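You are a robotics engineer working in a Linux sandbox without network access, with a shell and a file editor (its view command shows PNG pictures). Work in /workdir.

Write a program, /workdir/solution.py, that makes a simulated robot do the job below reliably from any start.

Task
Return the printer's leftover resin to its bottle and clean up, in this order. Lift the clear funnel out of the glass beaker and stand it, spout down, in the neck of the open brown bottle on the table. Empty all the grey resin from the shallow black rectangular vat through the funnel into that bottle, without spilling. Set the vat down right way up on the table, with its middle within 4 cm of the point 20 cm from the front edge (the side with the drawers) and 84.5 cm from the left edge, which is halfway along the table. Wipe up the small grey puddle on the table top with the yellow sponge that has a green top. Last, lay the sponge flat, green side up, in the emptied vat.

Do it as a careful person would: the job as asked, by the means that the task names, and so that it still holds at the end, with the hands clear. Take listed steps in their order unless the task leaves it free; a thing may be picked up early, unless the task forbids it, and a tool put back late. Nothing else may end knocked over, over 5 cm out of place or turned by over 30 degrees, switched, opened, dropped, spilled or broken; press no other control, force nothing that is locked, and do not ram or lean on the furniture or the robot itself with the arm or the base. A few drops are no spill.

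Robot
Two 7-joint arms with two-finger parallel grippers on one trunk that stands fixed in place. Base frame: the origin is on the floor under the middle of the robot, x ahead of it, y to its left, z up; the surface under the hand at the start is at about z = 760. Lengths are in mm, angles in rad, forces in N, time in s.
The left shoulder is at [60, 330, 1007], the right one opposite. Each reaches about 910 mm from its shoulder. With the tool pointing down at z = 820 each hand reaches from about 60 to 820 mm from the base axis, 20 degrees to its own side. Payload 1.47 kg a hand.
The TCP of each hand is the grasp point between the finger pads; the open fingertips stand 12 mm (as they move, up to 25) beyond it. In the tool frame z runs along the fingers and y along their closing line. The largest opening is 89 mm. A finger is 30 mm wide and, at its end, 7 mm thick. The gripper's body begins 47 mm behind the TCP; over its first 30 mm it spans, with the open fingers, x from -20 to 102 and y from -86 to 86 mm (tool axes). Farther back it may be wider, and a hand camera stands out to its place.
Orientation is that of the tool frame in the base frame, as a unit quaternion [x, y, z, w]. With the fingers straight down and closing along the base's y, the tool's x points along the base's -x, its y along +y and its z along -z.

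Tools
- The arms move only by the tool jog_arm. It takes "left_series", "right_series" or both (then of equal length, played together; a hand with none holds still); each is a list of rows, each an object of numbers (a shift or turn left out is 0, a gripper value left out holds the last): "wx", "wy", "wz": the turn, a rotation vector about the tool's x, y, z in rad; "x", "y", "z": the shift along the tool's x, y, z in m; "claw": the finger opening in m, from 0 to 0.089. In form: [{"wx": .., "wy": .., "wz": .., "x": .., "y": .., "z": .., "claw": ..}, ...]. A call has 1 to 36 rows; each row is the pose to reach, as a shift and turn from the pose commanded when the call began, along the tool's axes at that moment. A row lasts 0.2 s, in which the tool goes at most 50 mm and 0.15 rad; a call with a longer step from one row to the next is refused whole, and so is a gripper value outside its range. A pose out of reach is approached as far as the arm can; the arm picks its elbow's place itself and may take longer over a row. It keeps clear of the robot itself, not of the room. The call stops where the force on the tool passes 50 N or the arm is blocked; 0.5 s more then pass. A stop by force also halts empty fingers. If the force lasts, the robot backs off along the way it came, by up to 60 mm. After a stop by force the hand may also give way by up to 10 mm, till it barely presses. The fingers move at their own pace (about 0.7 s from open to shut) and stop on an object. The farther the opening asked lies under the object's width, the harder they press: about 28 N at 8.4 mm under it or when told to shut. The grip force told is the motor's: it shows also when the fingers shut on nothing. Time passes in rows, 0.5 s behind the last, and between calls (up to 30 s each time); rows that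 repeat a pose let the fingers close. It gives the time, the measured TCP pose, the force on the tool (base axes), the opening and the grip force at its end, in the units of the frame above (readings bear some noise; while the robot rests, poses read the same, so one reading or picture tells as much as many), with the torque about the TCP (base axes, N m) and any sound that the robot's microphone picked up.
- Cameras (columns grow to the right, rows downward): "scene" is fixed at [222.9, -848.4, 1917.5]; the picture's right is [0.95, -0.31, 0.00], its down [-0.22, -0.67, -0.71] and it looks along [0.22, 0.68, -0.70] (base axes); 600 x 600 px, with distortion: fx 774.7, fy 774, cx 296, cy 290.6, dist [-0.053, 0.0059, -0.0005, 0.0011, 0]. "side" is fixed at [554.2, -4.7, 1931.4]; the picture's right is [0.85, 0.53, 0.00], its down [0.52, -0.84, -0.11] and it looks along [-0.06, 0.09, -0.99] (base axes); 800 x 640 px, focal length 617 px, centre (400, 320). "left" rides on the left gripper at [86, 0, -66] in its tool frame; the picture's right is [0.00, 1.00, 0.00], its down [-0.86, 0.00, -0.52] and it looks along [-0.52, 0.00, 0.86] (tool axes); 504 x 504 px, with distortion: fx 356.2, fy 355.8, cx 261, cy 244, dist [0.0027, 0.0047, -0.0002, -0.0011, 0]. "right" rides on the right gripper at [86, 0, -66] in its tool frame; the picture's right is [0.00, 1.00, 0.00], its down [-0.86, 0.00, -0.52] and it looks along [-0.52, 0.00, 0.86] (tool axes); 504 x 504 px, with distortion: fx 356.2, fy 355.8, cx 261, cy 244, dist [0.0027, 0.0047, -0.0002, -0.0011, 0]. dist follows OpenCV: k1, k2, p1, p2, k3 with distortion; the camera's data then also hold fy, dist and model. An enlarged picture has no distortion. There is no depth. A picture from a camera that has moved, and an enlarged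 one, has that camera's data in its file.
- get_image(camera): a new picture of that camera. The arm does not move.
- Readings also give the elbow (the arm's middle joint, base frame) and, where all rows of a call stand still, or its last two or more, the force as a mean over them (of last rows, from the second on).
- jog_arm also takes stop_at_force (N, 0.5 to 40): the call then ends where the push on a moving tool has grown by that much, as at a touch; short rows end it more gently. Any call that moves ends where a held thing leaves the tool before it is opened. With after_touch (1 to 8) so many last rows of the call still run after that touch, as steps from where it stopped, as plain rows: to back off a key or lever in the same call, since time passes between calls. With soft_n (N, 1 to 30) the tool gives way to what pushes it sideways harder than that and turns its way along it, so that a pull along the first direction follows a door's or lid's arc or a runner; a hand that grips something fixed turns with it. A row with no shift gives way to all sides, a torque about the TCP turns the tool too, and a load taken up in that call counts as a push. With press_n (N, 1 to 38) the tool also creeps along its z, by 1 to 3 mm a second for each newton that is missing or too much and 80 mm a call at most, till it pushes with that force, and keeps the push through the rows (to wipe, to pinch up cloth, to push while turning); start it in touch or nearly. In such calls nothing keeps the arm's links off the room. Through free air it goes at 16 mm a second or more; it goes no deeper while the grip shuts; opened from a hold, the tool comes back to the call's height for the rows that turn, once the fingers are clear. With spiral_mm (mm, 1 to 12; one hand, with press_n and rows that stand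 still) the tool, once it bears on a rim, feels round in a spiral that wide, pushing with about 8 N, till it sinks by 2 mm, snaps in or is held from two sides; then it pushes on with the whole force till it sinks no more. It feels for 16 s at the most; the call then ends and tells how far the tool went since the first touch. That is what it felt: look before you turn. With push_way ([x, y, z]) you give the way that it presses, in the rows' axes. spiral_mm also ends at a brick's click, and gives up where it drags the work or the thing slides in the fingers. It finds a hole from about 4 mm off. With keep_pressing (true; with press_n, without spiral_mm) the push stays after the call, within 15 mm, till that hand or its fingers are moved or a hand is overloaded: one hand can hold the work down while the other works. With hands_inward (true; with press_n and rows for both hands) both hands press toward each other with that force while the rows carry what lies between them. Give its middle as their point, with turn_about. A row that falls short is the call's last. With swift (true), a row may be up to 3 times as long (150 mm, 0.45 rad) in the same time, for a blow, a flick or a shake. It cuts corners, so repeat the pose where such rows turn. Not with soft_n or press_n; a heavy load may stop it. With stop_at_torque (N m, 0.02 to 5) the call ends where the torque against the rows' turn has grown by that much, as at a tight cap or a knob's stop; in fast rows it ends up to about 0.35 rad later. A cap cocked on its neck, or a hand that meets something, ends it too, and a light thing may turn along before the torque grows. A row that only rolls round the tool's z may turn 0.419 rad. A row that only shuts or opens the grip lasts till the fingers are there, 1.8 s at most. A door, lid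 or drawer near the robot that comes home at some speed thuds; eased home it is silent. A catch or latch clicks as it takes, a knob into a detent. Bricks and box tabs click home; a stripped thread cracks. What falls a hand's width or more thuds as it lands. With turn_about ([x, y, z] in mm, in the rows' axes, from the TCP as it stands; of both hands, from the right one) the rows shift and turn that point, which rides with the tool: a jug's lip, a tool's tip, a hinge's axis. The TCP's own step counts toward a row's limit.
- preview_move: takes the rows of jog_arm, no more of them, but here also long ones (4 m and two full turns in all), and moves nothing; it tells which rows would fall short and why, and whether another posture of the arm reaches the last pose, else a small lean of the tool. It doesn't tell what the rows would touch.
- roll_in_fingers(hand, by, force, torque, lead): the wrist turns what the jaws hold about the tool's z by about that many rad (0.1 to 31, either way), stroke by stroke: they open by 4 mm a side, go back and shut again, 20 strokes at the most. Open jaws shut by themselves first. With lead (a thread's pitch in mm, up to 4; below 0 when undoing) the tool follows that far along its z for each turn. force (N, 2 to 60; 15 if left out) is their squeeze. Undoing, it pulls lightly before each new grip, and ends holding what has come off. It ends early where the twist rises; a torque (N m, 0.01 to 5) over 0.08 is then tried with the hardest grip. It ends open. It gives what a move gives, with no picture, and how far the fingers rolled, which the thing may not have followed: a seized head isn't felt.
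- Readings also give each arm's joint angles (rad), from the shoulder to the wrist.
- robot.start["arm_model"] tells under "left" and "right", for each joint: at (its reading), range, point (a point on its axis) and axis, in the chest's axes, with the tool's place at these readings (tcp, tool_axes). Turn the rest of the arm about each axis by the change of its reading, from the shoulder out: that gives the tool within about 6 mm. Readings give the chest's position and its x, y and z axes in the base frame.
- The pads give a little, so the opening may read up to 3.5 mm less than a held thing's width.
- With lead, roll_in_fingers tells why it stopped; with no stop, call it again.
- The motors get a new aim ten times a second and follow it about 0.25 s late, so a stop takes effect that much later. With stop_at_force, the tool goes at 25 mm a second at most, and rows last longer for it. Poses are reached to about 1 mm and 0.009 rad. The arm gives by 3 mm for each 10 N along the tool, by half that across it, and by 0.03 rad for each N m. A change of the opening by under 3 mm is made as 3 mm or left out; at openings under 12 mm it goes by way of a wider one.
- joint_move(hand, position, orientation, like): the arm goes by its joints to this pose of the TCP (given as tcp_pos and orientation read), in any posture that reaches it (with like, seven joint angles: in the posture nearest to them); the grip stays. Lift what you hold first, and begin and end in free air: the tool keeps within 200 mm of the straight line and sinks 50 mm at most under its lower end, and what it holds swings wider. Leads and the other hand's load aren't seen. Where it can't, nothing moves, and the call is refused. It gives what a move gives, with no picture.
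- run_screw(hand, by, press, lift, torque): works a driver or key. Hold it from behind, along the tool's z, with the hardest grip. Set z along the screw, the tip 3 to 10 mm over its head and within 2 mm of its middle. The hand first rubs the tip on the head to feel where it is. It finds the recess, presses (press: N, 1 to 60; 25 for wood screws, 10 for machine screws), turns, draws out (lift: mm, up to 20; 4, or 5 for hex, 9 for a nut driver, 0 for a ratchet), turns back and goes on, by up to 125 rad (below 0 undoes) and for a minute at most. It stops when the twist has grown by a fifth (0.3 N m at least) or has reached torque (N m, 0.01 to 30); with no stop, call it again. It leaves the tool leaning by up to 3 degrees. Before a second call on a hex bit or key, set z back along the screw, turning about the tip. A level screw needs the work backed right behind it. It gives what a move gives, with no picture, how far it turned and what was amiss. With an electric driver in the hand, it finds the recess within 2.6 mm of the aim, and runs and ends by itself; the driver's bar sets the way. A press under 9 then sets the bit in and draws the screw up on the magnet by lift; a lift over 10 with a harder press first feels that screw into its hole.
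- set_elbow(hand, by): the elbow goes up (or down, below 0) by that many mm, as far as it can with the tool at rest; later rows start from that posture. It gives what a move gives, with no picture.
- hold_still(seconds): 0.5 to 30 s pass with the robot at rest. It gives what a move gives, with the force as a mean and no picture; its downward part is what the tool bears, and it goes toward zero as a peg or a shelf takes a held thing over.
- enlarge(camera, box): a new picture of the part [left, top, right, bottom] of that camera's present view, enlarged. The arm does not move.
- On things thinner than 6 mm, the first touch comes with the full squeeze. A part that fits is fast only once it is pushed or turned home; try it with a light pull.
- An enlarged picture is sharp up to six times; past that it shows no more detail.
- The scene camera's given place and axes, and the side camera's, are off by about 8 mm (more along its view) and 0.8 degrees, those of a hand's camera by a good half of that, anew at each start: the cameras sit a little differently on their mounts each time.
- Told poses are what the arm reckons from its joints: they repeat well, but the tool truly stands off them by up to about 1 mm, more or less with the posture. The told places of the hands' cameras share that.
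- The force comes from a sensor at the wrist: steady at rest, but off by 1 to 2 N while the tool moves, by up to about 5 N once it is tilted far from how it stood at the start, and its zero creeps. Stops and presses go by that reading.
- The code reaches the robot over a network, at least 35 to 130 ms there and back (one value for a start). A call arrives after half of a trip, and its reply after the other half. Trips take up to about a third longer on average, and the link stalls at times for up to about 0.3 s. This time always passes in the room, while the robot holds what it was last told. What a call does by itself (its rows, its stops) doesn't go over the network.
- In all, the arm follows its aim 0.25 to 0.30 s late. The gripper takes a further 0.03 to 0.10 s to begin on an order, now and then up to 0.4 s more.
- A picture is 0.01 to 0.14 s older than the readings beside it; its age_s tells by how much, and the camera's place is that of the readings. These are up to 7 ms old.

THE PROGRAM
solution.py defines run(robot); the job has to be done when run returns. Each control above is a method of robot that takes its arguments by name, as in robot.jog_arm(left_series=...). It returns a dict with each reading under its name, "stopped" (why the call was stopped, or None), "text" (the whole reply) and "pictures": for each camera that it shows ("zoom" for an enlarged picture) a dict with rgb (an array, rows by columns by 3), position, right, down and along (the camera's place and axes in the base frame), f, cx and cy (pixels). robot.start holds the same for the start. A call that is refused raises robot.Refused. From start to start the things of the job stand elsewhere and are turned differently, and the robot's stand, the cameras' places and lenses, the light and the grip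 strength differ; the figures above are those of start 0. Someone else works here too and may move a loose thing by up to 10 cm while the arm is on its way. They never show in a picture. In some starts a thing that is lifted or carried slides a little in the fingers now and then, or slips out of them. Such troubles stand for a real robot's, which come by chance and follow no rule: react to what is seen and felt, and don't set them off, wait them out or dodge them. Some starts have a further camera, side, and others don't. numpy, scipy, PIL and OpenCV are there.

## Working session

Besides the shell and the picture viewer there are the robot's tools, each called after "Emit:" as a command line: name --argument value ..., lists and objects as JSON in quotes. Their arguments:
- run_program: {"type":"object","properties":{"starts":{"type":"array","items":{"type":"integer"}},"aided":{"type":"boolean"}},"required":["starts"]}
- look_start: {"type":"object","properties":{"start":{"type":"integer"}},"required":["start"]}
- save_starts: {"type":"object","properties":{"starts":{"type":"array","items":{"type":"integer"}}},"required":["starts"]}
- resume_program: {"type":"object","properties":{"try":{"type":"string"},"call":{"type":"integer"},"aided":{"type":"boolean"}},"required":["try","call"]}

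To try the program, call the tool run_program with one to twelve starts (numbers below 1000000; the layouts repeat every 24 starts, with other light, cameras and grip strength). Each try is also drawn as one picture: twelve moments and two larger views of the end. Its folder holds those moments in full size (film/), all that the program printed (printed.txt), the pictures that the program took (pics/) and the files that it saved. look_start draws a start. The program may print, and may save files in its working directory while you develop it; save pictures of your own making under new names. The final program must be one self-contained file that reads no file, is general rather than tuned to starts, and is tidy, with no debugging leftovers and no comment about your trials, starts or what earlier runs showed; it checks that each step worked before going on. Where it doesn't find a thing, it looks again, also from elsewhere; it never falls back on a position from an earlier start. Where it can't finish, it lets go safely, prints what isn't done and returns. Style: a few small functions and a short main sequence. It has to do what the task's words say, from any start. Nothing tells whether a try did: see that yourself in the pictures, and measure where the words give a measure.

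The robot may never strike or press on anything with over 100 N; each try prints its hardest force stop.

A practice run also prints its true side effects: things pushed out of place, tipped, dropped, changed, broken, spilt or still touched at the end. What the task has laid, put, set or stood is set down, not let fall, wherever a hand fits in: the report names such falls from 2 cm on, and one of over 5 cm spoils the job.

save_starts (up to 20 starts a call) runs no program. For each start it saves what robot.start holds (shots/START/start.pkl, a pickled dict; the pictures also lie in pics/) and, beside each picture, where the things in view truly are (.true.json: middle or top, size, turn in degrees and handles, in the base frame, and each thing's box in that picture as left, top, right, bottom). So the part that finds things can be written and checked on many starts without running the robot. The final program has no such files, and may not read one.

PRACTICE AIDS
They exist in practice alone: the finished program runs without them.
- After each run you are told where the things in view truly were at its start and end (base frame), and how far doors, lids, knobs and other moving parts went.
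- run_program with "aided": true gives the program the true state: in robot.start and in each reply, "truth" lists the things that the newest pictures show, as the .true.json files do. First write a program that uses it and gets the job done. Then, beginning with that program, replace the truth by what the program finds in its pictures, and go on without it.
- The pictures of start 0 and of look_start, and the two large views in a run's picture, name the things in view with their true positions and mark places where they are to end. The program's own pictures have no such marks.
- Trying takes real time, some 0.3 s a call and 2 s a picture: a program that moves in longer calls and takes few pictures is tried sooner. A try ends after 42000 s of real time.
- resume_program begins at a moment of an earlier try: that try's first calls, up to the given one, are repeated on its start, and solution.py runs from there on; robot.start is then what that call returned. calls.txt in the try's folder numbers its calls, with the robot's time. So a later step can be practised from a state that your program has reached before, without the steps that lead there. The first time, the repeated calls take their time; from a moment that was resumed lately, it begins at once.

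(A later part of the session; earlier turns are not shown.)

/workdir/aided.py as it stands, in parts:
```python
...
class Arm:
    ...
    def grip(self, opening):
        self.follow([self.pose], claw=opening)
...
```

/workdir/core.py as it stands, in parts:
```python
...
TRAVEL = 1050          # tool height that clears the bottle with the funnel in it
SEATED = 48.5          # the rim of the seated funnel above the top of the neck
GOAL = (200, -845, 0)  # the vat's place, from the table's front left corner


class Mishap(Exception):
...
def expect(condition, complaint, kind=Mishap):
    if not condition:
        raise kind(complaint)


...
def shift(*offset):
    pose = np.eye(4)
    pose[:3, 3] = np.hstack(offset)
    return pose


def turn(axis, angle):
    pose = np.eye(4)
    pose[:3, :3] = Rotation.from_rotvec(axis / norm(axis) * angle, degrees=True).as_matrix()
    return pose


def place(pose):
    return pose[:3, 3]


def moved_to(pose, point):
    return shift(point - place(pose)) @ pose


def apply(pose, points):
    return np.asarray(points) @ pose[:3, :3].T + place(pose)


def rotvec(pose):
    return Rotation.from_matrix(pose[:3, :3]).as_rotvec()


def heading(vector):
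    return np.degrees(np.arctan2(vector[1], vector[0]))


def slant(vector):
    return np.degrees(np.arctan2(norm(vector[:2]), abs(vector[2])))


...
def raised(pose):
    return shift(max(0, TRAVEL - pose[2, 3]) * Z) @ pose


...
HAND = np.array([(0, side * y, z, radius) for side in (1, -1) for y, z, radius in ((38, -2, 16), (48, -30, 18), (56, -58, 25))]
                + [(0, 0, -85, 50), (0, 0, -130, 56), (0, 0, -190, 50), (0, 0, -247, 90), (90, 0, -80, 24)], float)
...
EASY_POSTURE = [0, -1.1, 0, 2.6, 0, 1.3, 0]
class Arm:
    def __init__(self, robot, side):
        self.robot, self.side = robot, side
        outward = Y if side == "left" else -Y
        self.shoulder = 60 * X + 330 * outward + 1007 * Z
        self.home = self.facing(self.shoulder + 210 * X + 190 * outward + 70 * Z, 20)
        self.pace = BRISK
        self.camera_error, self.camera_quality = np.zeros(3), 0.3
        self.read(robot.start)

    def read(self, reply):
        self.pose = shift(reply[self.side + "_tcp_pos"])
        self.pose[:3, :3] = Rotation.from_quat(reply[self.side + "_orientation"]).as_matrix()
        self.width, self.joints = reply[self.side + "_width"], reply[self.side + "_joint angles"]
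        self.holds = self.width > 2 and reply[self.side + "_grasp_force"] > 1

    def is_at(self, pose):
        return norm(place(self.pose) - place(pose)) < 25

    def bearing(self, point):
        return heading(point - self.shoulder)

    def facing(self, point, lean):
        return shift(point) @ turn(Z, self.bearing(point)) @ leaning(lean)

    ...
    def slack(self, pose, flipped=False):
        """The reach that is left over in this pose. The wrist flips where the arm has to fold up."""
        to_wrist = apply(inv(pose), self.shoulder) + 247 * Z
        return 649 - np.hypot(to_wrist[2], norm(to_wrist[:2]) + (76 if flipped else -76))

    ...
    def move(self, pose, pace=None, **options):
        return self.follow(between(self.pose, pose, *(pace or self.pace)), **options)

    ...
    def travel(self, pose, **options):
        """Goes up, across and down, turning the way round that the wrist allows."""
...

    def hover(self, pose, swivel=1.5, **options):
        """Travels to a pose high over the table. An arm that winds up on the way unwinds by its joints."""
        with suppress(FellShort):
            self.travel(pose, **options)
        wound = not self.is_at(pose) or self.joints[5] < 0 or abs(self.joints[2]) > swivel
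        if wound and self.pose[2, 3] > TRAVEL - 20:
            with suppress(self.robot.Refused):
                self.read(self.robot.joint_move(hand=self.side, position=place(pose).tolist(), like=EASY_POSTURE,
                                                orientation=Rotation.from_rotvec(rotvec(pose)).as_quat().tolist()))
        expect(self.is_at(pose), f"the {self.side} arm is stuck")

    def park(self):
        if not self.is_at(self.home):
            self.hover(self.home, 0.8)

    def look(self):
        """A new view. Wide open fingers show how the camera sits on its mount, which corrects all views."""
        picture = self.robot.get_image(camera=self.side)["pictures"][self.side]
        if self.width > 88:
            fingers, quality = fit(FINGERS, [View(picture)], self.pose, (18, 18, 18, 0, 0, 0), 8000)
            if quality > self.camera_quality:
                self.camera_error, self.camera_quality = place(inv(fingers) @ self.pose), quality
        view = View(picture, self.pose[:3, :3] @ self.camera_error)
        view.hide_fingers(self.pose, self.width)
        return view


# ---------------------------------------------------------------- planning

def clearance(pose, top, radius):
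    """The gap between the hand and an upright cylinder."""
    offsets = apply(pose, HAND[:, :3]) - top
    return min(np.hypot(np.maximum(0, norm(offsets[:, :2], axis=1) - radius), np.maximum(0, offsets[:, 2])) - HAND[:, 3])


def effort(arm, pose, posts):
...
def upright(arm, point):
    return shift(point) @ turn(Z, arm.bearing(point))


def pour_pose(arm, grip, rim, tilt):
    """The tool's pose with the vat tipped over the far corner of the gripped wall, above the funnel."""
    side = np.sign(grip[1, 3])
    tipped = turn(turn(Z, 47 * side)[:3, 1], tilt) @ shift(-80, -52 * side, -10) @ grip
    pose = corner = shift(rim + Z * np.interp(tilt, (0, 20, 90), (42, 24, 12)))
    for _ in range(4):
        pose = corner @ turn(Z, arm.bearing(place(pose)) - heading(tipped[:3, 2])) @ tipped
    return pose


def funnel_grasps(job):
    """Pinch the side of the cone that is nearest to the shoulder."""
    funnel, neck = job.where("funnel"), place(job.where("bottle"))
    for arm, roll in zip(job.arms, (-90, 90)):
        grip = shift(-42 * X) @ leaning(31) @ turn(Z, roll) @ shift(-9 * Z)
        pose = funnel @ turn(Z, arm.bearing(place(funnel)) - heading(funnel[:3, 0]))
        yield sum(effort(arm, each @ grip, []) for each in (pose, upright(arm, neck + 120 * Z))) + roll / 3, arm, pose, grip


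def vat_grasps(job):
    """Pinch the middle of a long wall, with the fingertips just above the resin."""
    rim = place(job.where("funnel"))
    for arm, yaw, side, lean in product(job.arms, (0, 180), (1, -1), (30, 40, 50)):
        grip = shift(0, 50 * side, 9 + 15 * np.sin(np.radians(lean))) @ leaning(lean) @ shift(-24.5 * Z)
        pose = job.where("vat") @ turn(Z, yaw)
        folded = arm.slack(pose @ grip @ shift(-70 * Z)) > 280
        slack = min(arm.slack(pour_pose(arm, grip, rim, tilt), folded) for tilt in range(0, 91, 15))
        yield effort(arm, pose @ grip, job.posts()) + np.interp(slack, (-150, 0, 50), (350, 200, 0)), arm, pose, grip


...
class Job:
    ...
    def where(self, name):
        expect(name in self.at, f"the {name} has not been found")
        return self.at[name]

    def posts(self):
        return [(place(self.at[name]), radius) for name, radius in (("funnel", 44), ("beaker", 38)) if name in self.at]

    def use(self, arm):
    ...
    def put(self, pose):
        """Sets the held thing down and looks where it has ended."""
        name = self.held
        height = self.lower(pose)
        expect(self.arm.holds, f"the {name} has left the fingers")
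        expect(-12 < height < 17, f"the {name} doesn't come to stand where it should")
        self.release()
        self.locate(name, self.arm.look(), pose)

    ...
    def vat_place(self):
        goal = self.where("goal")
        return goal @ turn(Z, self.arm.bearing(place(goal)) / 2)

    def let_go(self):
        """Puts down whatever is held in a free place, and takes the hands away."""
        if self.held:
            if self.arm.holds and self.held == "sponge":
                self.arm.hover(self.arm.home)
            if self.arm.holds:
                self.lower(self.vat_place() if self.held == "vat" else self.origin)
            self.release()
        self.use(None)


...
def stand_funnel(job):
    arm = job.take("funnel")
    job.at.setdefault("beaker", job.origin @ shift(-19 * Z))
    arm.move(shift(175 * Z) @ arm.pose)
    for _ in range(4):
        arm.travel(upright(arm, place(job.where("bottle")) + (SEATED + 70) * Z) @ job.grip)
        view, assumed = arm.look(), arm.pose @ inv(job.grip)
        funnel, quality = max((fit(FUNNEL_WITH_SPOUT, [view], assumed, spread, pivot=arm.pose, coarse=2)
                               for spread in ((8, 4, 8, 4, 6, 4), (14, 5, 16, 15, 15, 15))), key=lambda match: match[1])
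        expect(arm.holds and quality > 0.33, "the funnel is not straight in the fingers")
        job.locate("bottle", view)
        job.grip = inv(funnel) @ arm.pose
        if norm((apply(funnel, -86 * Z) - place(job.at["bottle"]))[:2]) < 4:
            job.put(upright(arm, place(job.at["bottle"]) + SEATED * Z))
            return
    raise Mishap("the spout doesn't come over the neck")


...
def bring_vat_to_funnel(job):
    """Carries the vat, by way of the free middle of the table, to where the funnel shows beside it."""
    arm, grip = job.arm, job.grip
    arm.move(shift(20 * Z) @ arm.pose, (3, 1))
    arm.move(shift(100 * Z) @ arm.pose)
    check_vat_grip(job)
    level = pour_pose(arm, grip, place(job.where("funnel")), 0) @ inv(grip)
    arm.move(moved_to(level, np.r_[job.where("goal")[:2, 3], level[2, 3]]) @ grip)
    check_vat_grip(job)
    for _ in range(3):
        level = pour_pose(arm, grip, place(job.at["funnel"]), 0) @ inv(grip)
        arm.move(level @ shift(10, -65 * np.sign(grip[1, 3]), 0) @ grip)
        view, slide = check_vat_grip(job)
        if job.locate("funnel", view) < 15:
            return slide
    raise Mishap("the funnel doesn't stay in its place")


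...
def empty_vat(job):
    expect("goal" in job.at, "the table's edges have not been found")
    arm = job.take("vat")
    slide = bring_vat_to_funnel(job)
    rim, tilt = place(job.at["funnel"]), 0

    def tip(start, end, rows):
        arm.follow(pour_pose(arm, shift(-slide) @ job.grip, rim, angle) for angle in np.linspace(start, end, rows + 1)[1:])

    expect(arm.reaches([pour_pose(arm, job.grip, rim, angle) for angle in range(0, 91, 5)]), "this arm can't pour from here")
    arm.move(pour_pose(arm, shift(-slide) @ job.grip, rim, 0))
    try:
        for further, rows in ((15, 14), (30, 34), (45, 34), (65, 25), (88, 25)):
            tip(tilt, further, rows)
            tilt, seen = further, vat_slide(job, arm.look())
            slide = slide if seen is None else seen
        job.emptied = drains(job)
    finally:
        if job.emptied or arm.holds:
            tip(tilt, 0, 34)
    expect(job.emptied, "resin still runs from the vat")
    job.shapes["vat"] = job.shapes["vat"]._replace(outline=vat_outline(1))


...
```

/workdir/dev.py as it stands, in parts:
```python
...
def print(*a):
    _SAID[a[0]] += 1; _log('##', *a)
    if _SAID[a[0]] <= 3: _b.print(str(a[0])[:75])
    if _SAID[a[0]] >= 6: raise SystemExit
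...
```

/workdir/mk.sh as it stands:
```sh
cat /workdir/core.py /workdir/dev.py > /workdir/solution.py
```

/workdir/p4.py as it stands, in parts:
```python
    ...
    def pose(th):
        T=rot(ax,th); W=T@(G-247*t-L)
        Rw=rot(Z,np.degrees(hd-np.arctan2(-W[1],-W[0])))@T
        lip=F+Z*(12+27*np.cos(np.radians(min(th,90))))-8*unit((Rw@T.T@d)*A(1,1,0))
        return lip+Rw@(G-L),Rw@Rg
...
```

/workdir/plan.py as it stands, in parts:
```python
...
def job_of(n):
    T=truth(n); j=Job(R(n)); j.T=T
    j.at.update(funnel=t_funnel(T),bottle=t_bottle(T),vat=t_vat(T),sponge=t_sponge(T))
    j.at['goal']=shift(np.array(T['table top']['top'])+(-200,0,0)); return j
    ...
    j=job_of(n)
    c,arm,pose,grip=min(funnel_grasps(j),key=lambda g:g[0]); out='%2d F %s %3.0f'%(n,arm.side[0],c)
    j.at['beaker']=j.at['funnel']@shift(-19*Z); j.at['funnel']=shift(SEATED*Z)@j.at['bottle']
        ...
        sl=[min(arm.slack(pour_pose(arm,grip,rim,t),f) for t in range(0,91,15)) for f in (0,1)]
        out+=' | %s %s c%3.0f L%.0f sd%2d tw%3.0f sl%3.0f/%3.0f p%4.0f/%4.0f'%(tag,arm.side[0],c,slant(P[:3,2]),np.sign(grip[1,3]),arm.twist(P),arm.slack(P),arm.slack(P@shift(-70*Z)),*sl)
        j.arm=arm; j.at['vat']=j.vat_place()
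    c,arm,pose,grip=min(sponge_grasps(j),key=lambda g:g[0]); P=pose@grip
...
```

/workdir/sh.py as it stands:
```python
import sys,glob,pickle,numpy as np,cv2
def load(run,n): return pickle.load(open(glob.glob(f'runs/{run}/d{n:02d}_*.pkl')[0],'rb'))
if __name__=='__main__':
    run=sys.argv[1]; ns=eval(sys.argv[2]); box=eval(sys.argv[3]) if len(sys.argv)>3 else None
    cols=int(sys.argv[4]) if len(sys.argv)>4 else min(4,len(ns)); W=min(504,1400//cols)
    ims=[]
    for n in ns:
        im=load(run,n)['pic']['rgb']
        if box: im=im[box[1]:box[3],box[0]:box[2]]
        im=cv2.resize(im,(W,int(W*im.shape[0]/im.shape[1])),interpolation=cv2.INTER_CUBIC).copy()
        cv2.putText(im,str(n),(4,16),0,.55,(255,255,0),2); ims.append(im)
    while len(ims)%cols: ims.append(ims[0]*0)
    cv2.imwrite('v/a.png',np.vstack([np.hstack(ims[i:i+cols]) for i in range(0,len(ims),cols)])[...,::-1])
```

View /workdir/v/a.png

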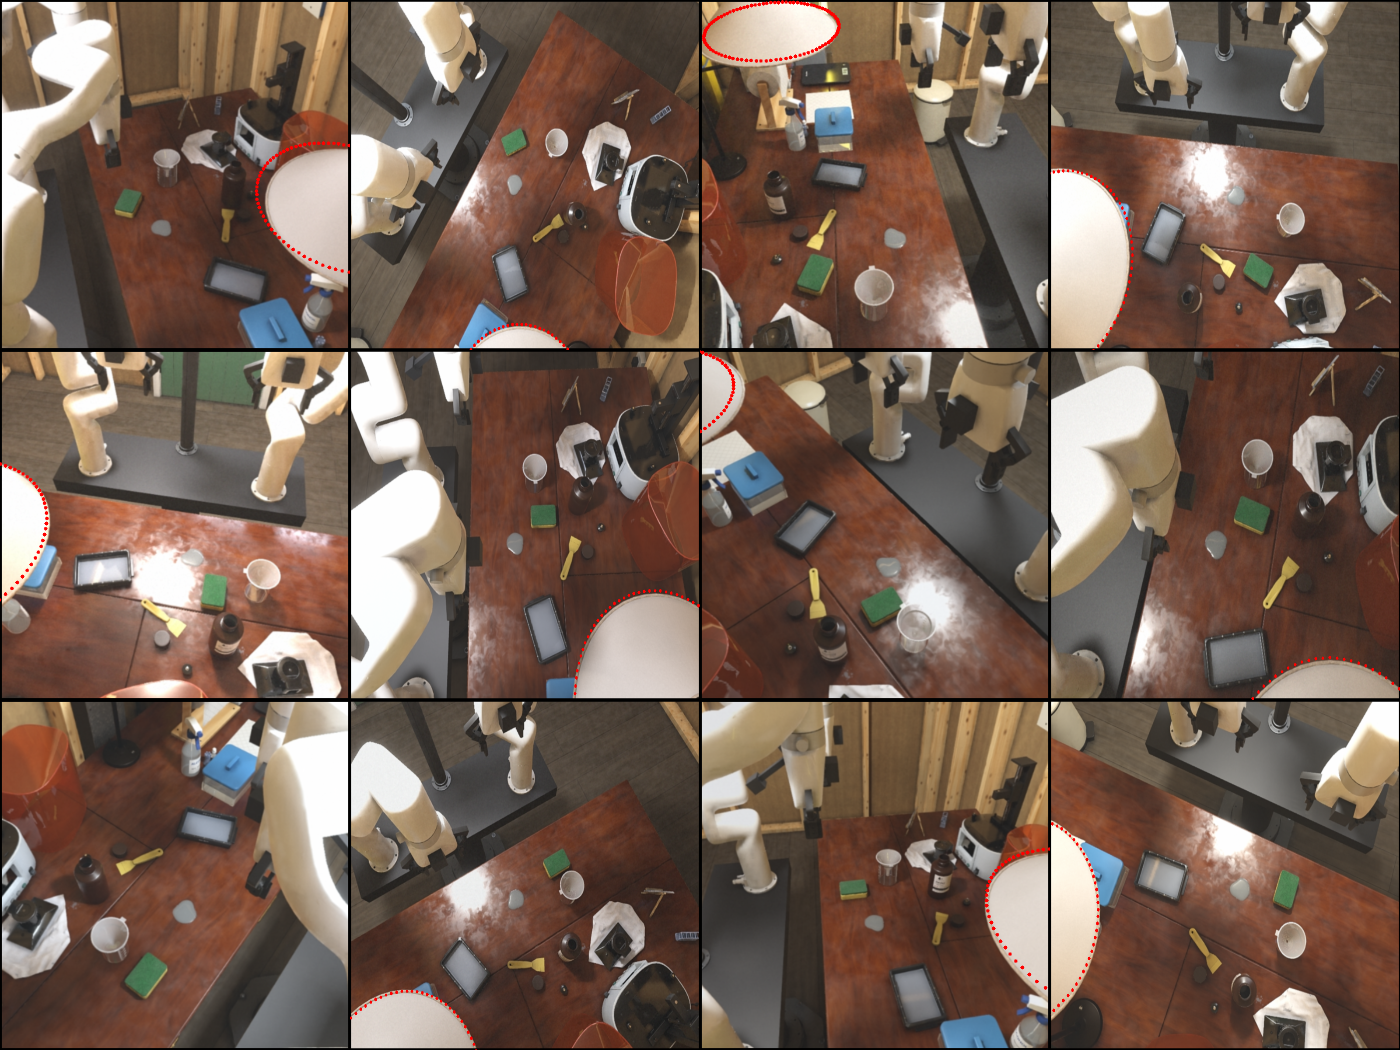

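```bash
cd /workdir && cp core.py core_018.py && grep -c joint_move runs/018*/calls.txt; python - <<'E'
s=open('core.py').read()
def rep(a,b):
    global s
    assert s.count(a)==1,a
    s=s.replace(a,b)
rep('''GOAL = (200, -845, 0)  # the vat's place, from the table's front left corner
''','''GOAL = (200, -845, 0)  # the vat's place, from the table's front left corner
SHADE = (280, -230, 445)  # the underside of the lamp shade that hangs over the table, from the vat's place
''')
rep('''        self.home = self.facing(self.shoulder + 210 * X + 190 * outward + 70 * Z, 20)
''','''        self.home = self.facing(self.shoulder + 210 * X + 190 * outward + 70 * Z, 20)
        self.aside = self.facing(self.shoulder + 30 * X + 290 * outward + 70 * Z, 20)
''')
a=s.index("    def hover(self"); b=s.index("    def look(self)")
s=s[:a]+'''    def park(self):
        """Goes to its side. An arm that has wound up unwinds by its joints, farther out where there is room."""
        if self.is_at(self.home):
            return
        with suppress(FellShort):
            self.travel(self.home)
            if abs(self.joints[2]) < 0.8 and self.joints[5] > 0:
                return
            self.move(self.aside)
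        expect(self.pose[2, 3] > TRAVEL - 20, f"the {self.side} arm is stuck")
        with suppress(self.robot.Refused):
            self.read(self.robot.joint_move(hand=self.side, position=place(self.aside).tolist(), like=EASY_POSTURE,
                                            orientation=Rotation.from_rotvec(rotvec(self.aside)).as_quat().tolist()))
        self.travel(self.home)

    def hover(self, pose, **options):
        """Travels to a pose high over the table, by way of the parking place if the arm winds up."""
        try:
            self.travel(pose, **options)
        except FellShort:
            self.park()
            self.travel(pose, **options)

'''+s[b:]
rep("self.arm.hover(self.arm.home)","self.arm.park()")
a=s.index("def clearance("); b=s.index("def pour_pose(")
s=s[:a]+'''def clearance(pose, end, radius, free_side=1):
    """The gap between the hand and an upright cylinder that is free above (1) or below (-1) its end."""
    offsets = apply(pose, HAND[:, :3]) - end
    beside, beyond = norm(offsets[:, :2], axis=1) - radius, free_side * offsets[:, 2]
    return min(np.hypot(beside.clip(0), beyond.clip(0)) - HAND[:, 3])


def crowding(poses, posts):
    return sum(max(0, 40 - min(clearance(pose, *post) for pose in poses)) ** 2 for post in posts) / 8


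def effort(arm, pose, posts):
    """How awkward it is for the arm to come down to a pose between posts."""
    way_in = [pose, raised(pose)] + [shift(height * Z) @ pose @ shift(-70 * Z) for height in (0, 65, 130)]
    stretch = max(0, 45 - min(arm.slack(pose), arm.slack(raised(pose)) + 15))
    twist = abs(arm.twist(pose))
    return twist / 2 + 10 * max(0, twist - 160) + slant(pose[:3, 2]) + crowding(way_in, posts) + stretch ** 2 / 4


def seat_pose(job, arm, grip):
    """The funnel's pose in the bottle, turned to suit the arm that holds it."""
    seat = place(job.where("bottle")) + SEATED * Z
    poses = {yaw: shift(seat) @ turn(Z, arm.bearing(seat) + yaw) for yaw in range(-40, 41, 10)}
    return poses[min(poses, key=lambda yaw: abs(yaw) + effort(arm, poses[yaw] @ grip, [job.shade()]))]


'''+s[b:]
rep('''    funnel, neck = job.where("funnel"), place(job.where("bottle"))
''','''    funnel = job.where("funnel")
''')
rep('''        yield sum(effort(arm, each @ grip, []) for each in (pose, upright(arm, neck + 120 * Z))) + roll / 3, arm, pose, grip
''','''        cost = sum(effort(arm, each @ grip, [job.shade()]) for each in (pose, seat_pose(job, arm, grip)))
        yield cost + roll / 3, arm, pose, grip
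''')
rep('''        slack = min(arm.slack(pour_pose(arm, grip, rim, tilt), folded) for tilt in range(0, 91, 15))
        yield effort(arm, pose @ grip, job.posts()) + np.interp(slack, (-150, 0, 50), (350, 200, 0)), arm, pose, grip
''','''        pouring = [waiting_pose(arm, grip, rim)] + [pour_pose(arm, grip, rim, tilt) for tilt in range(0, 91, 15)]
        stretch = np.interp(min(arm.slack(each, folded) for each in pouring[1:]), (-150, 0, 50), (350, 200, 0))
        yield effort(arm, pose @ grip, job.posts()) + stretch + crowding(pouring, [job.shade()]), arm, pose, grip
''')
rep('''def funnel_grasps(job):''','''def waiting_pose(arm, grip, rim):
    """The tool's pose with the vat level and the funnel in view beside it."""
    return pour_pose(arm, grip, rim, 0) @ inv(grip) @ shift(10, -65 * np.sign(grip[1, 3]), 0) @ grip


def funnel_grasps(job):''')
rep('''        level = pour_pose(arm, grip, place(job.at["funnel"]), 0) @ inv(grip)
        arm.move(level @ shift(10, -65 * np.sign(grip[1, 3]), 0) @ grip)
''','''        arm.move(waiting_pose(arm, grip, place(job.at["funnel"])))
''')
rep('''    def posts(self):
        return [(place(self.at[name]), radius) for name, radius in (("funnel", 44), ("beaker", 38)) if name in self.at]
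''','''    def shade(self):
        return apply(self.where("goal"), SHADE), 185, -1

    def posts(self):
        tall = (("funnel", 44), ("beaker", 38))
        return [self.shade()] + [(place(self.at[name]), radius) for name, radius in tall if name in self.at]
''')
rep('''arm.travel(upright(arm, place(job.where("bottle")) + (SEATED + 70) * Z) @ job.grip)''','''arm.travel(shift(70 * Z) @ seat_pose(job, arm, job.grip) @ job.grip)''')
rep('''job.put(upright(arm, place(job.at["bottle"]) + SEATED * Z))''','''job.put(moved_to(funnel, ...))''')
rep('''    expect("goal" in job.at, "the table's edges have not been found")
''','')
s=s.replace("job.put(moved_to(funnel, ...))","job.put(seat_pose(job, arm, job.grip))")
open('core.py','w').write(s)
s=open('plan.py').read()
rep("out='%2d F %s %3.0f'%(n,arm.side[0],c)","S=seat_pose(j,arm,grip); out='%2d F %s %3.0f y%3.0f g%3.0f'%(n,arm.side[0],c,heading(S[:3,0])-arm.bearing(place(S)),clearance(raised(S@grip),*j.shade()))")
rep("        j.arm=arm; j.at","        out+=' g%3.0f'%min(clearance(p,*j.shade()) for p in [waiting_pose(arm,grip,rim),raised(P)]+[pour_pose(arm,grip,rim,t) for t in range(0,91,15)])\n        j.arm=arm; j.at")
rep("sl%3.0f/%3.0f p%4.0f/%4.0f'","sl%3.0f/%3.0f p%3.0f/%4.0f'")
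open('plan.py','w').write(s)
E
python plan.py
```

```text
runs/018_start41/calls.txt:0
runs/018_start67/calls.txt:0
runs/018_start74/calls.txt:0
runs/018_start76/calls.txt:0
runs/018_start82/calls.txt:0
runs/018_start86/calls.txt:0
runs/018_start91/calls.txt:0
runs/018_start92/calls.txt:0
 0 F l 122 y  0 g278 | V l c 44 L40 sd 1 tw  4 sl115/164 p139/ -13 g 36 | G l c 40 L30 sd 1 tw 20 sl231/262 p104/ -48 g151 | S r c  1 L  0 tw  -2 sl125 up 52 gaps [387, 224, 50]
 1 F l 122 y  0 g111 | V l c 60 L50 sd 1 tw 21 sl168/223 p 68/ -81 g 62 | G l c210 L30 sd-1 tw 27 sl221/249 p  8/-144 g 96 | S r c 58 L 45 tw  26 sl 54 up 33 gaps [79, 52, 83]
 2 F l 122 y  0 g336 | V l c 41 L30 sd-1 tw-21 sl200/231 p187/  36 g 73 | G l c 45 L30 sd-1 tw 29 sl251/278 p187/  36 g124 | S l c166 L 45 tw  19 sl407 up362 gaps [370, 103, 16]
 3 F l 122 y  0 g335 | V l c 66 L30 sd 1 tw 73 sl134/132 p215/  66 g 91 | G l c 42 L30 sd 1 tw 24 sl292/322 p215/  66 g147 | S l c222 L 45 tw  19 sl454 up400 gaps [398, 117, 8]
 4 F l 122 y  0 g330 | V l c 62 L30 sd 1 tw 64 sl109/114 p155/   4 g 80 | G l c 44 L30 sd-1 tw 27 sl221/249 p155/   4 g122 | S r c135 L 45 tw  32 sl145 up118 gaps [219, 138, 23]
 5 F l 122 y  0 g335 | V l c 47 L30 sd-1 tw-34 sl133/158 p133/ -18 g102 | G l c 40 L30 sd 1 tw 20 sl231/262 p133/ -18 g151 | S l c 31 L 20 tw  21 sl438 up321 gaps [460, 188, 55]
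 6 F l 122 y -0 g327 | V l c 62 L30 sd 1 tw 64 sl152/157 p195/  45 g 88 | G l c 45 L30 sd-1 tw 29 sl252/279 p195/  45 g124 | S r c 31 L 20 tw  21 sl147 up 87 gaps [336, 191, 58]
 7 F l 122 y  0 g337 | V l c 74 L30 sd-1 tw-86 sl 86/ 76 p214/  64 g 38 | G l c 42 L30 sd 1 tw 24 sl293/323 p214/  64 g147 | S l c 22 L  0 tw -45 sl224 up136 gaps [169, 78, 135]
 8 F l 122 y  0 g330 | V l c 47 L30 sd 1 tw 34 sl154/179 p189/  39 g 63 | G l c 45 L30 sd-1 tw 30 sl211/238 p189/  39 g125 | S r c 14 L  0 tw  28 sl118 up 45 gaps [414, 184, 44]
 9 F l 122 y  0 g309 | V l c 47 L30 sd-1 tw-33 sl172/197 p113/ -39 g 91 | G l c 44 L30 sd-1 tw 27 sl221/249 p113/ -39 g122 | S l c 31 L 20 tw -23 sl456 up332 gaps [494, 231, 49]
10 F l 122 y  0 g278 | V l c 36 L30 sd-1 tw-12 sl106/140 p104/ -48 g 45 | G l c 40 L30 sd 1 tw 20 sl231/262 p104/ -48 g151 | S l c167 L 45 tw  23 sl342 up304 gaps [370, 117, 16]
11 F l 122 y -0 g327 | V l c 57 L30 sd-1 tw-54 sl138/150 p167/  16 g100 | G l c 44 L30 sd-1 tw 27 sl221/249 p167/  16 g122 | S l c 22 L  0 tw -44 sl411 up276 gaps [389, 208, 104]
12 F l 122 y  0 g275 | V l c 41 L30 sd 1 tw 21 sl141/173 p117/ -34 g 38 | G l c 44 L30 sd-1 tw 27 sl221/249 p117/ -34 g122 | S r c 39 L 35 tw   2 sl117 up 82 gaps [357, 222, 35]
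13 F l 183 y  0 g109 | V l c104 L50 sd 1 tw 45 sl146/178 p 42/-106 g 78 | G l c 96 L50 sd-1 tw 29 sl223/272 p 42/-106 g 92 | S l c 16 L  0 tw  -3 sl357 up239 gaps [405, 329, 29]
14 F l 122 y  0 g278 | V l c 87 L40 sd 1 tw 80 sl 68/ 62 p139/ -13 g121 | G l c 40 L30 sd 1 tw 20 sl231/262 p104/ -48 g151 | S l c157 L 20 tw -67 sl162 up 94 gaps [300, 13, 27]
15 F l 122 y  0 g337 | V l c 49 L30 sd-1 tw-38 sl152/175 p248/ 100 g 83 | G l c 41 L30 sd 1 tw 22 sl263/293 p248/ 100 g149 | S r c  9 L  0 tw  19 sl146 up 70 gaps [403, 118, 72]
16 F l 122 y -0 g346 | V l c 39 L30 sd-1 tw-19 sl158/191 p240/  91 g 67 | G l c 41 L30 sd 1 tw 22 sl263/293 p240/  91 g149 | S r c  2 L  0 tw   4 sl106 up 34 gaps [432, 132, 54]
17 F l 122 y  0 g313 | V l c 51 L30 sd 1 tw 41 sl166/187 p160/   9 g 86 | G l c 45 L30 sd-1 tw 30 sl211/237 p160/   9 g125 | S r c213 L-20 tw 140 sl 92 up 36 gaps [287, 36, 14]
18 F l 122 y -0 g342 | V l c 60 L30 sd 1 tw 60 sl109/117 p210/  60 g 69 | G l c 41 L30 sd 1 tw 22 sl263/293 p210/  60 g149 | S l c  8 L  0 tw  17 sl465 up308 gaps [462, 170, 40]
19 F l 122 y  0 g279 | V l c 58 L40 sd-1 tw-36 sl 87/121 p123/ -29 g 75 | G l c 41 L30 sd 1 tw 22 sl193/224 p 88/ -64 g150 | S l c170 L 45 tw  28 sl316 up278 gaps [370, 117, 16]
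20 F l 122 y -0 g316 | V l c 41 L30 sd-1 tw-23 sl189/219 p166/  15 g136 | G l c 42 L30 sd 1 tw 23 sl223/253 p166/  15 g148 | S l c171 L 45 tw  31 sl355 up310 gaps [370, 82, 16]
21 F l 122 y  0 g335 | V l c 46 L30 sd-1 tw-33 sl168/194 p214/  64 g 58 | G l c 42 L30 sd 1 tw 24 sl292/322 p214/  64 g147 | S l c170 L 45 tw  28 sl423 up369 gaps [370, 102, 16]
22 F l 122 y  0 g321 | V l c 60 L30 sd 1 tw 59 sl189/197 p203/  53 g108 | G l c 40 L30 sd 1 tw 20 sl301/332 p203/  53 g151 | S l c 35 L 20 tw  30 sl515 up362 gaps [467, 207, 61]
23 F l 122 y  0 g316 | V l c 60 L30 sd 1 tw 60 sl155/162 p159/   8 g 86 | G l c 45 L30 sd-1 tw 29 sl252/279 p159/   8 g124 | S l c258 L 35 tw  11 sl314 up260 gaps [339, 17, 9]
```

```bash
cd /workdir && cat > tf.py <<'E'
from plan import *
for n in (1,13):
    j=job_of(n)
    for c,arm,pose,grip in funnel_grasps(j):
        S=seat_pose(j,arm,grip); print(n,'F',arm.side,'c%.0f yaw%.0f gap%.0f slack%.0f/%.0f'%(c,heading(S[:3,0])-arm.bearing(place(S)),clearance(raised(S@grip),*j.shade()),arm.slack(S@grip),arm.slack(shift(70*Z)@S@grip)))
    j.at['beaker']=j.at['funnel']@shift(-19*Z); j.at['funnel']=shift(SEATED*Z)@j.at['bottle']; rim=place(j.at['funnel'])
    for tag in 'VG':
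        G=sorted(vat_grasps(j),key=lambda g:g[0])
        for c,arm,pose,grip in G[:6]:
            P=pose@grip; sl=[min(arm.slack(pour_pose(arm,grip,rim,t),f) for t in range(0,91,15)) for f in (0,1)]
            print('  %s %s c%3.0f L%.0f sd%2d tw%3.0f sl%3.0f/%3.0f p%4.0f/%4.0f wait%4.0f'%(tag,arm.side[0],c,slant(P[:3,2]),np.sign(grip[1,3]),arm.twist(P),arm.slack(P),arm.slack(P@shift(-70*Z)),*sl,arm.slack(waiting_pose(arm,grip,rim))),' g%3.0f'%min(clearance(p,*j.shade()) for p in [waiting_pose(arm,grip,rim),raised(P)]+[pour_pose(arm,grip,rim,t) for t in range(0,91,15)]))
        j.arm=G[0][1]; j.at['vat']=j.vat_place()
E
python tf.py; sh mk.sh
```

```text
1 F left c122 yaw0 gap111 slack61/39
1 F right c205 yaw-30 gap69 slack59/36
  V l c 60 L50 sd 1 tw 21 sl168/223 p  68/ -81 wait 145  g 62
  V l c 79 L40 sd 1 tw 21 sl151/195 p  43/-107 wait 110  g 45
  V l c 83 L50 sd-1 tw 28 sl120/169 p  68/ -81 wait 145  g 28
  V l c161 L40 sd-1 tw 28 sl103/143 p  43/-107 wait 110  g 15
  V l c212 L30 sd 1 tw 21 sl124/156 p   8/-144 wait  68  g 34
  V l c278 L30 sd-1 tw 28 sl 77/106 p   8/-144 wait  68  g 17
  G l c210 L30 sd-1 tw 27 sl221/249 p   8/-144 wait  68  g 96
  G l c340 L50 sd 1 tw 18 sl307/365 p  68/ -81 wait 145  g 78
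  G l c344 L50 sd-1 tw 27 sl261/311 p  68/ -81 wait 145  g 93
  G l c356 L40 sd 1 tw 18 sl292/338 p  43/-107 wait 110  g 66
  G l c361 L40 sd-1 tw 27 sl245/286 p  43/-107 wait 110  g 91
  G l c383 L30 sd 1 tw 18 sl267/299 p   8/-144 wait  68  g 56
13 F left c183 yaw0 gap109 slack34/13
13 F right c199 yaw-30 gap71 slack76/53
  V l c104 L50 sd 1 tw 45 sl146/178 p  42/-106 wait 118  g 78
  V l c107 L50 sd-1 tw 50 sl 61/ 88 p  42/-106 wait 118  g 66
  V l c196 L40 sd 1 tw 45 sl132/159 p  17/-133 wait  83  g 65
  V l c254 L40 sd-1 tw 50 sl 49/ 72 p  17/-133 wait  83  g 46
  V l c270 L30 sd 1 tw 45 sl113/132 p -18/-170 wait  42  g 55
  V r c321 L50 sd-1 tw -9 sl406/472 p 108/ -42 wait 186  g 26
  G l c 96 L50 sd-1 tw 29 sl223/272 p  42/-106 wait 118  g 92
  G l c188 L40 sd-1 tw 29 sl207/246 p  17/-133 wait  83  g 90
  G l c258 L30 sd 1 tw 20 sl231/262 p -18/-170 wait  42  g 55
  G l c262 L30 sd-1 tw 28 sl182/210 p -18/-170 wait  42  g 93
  G r c340 L50 sd-1 tw-46 sl401/423 p 108/ -42 wait 186  g 26
  G l c367 L50 sd 1 tw 20 sl272/328 p  42/-106 wait 118  g 78
```

```bash
cd /workdir && grep -v '^  [lr] ' runs/018_start41/log.txt | grep -B9 -A3 '##' | cut -c1-130 | head -16; grep -h 'grey [0-9]' runs/018*/log.txt | tr -d '\n'; echo; grep -h -A1 'look.*put spo' runs/01[6-8]*/log.txt | grep -o 'q0.[0-9]*' | sort | tr '\n' ' '; python sh.py 018_start41 '[33,34,35]'
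```

```text
look 31 look_past_sponge spo[ 261   82 1101] tNone
    grey 4360
look 32 look_past_sponge spo[ 412 -138 1092] tNone
    grey 0
look 33 look_past_sponge spo[ 362 -177 1101] tNone
    fit locate vat [ 435. -136.  760.] yaw-26 tilt0 q0.75 d [-3.  1.  0.] ERR [-0.  2.  0.]
look 34 put spo[ 433 -137  778] tNone
    cal [-0.3 -0.   8.7] q0.74
    fit locate sponge [ 434. -137.  763.] yaw-28 tilt0 q0.49 d [-0. -1.  3.] ERR [ 1. -0.  1.]
## Looking again: the sponge is not to be seen where it should be
look 35 survey 
    cal [ 3.2  1.7 -4.8] q0.68
look 36 survey 
--
    cal [-1.3 -0.5  7.5] q0.46
    edges [0.75, 0.93]
    grey 4360    grey 0    grey 2544    grey 0    grey 2164    grey 0    grey 100    grey 0    grey 2544    grey 8    grey 1780    grey 0    grey 3300    grey 52    grey 2928    grey 0
q0.58 q0.62 q0.64 q0.64 q0.64 q0.65 q0.65 q0.65 q0.66 q0.66 q0.66 q0.67 q0.68 q0.68 q0.70 q0.73 q0.74 q0.74 q0.75 q0.75 q0.75 q0.78 q0.80 
```

View /workdir/v/a.png

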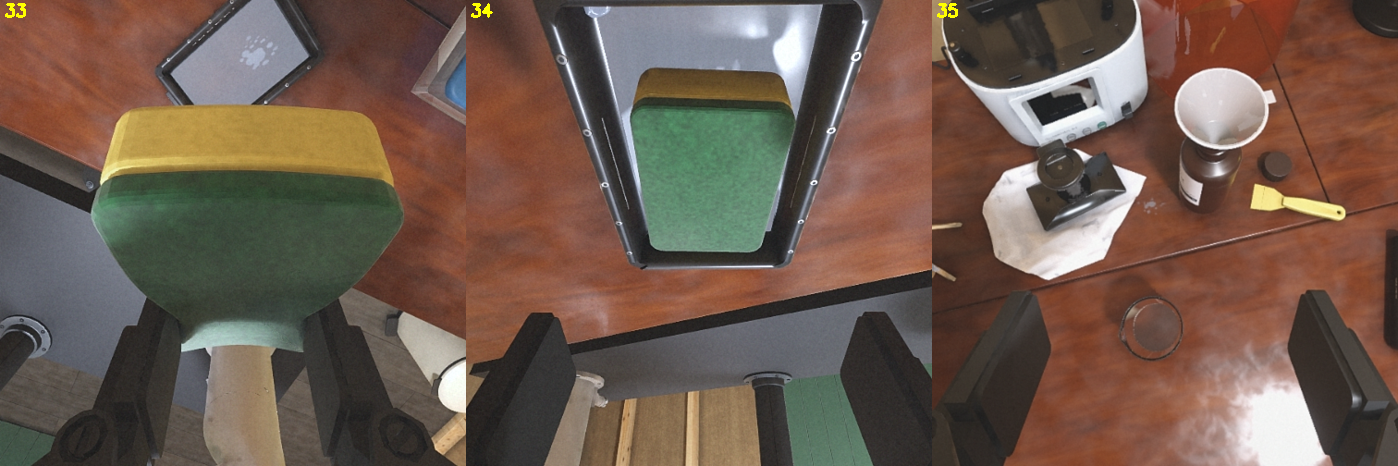

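```bash
cd /workdir && sed -i 's/        self.locate(name, self.arm.look(), pose)/        self.locate(name, self.arm.look(), pose, strictness=0.8)/' core.py && sh mk.sh && python -c "import solution" && rm -f log.txt
```

```text
(no output)
```

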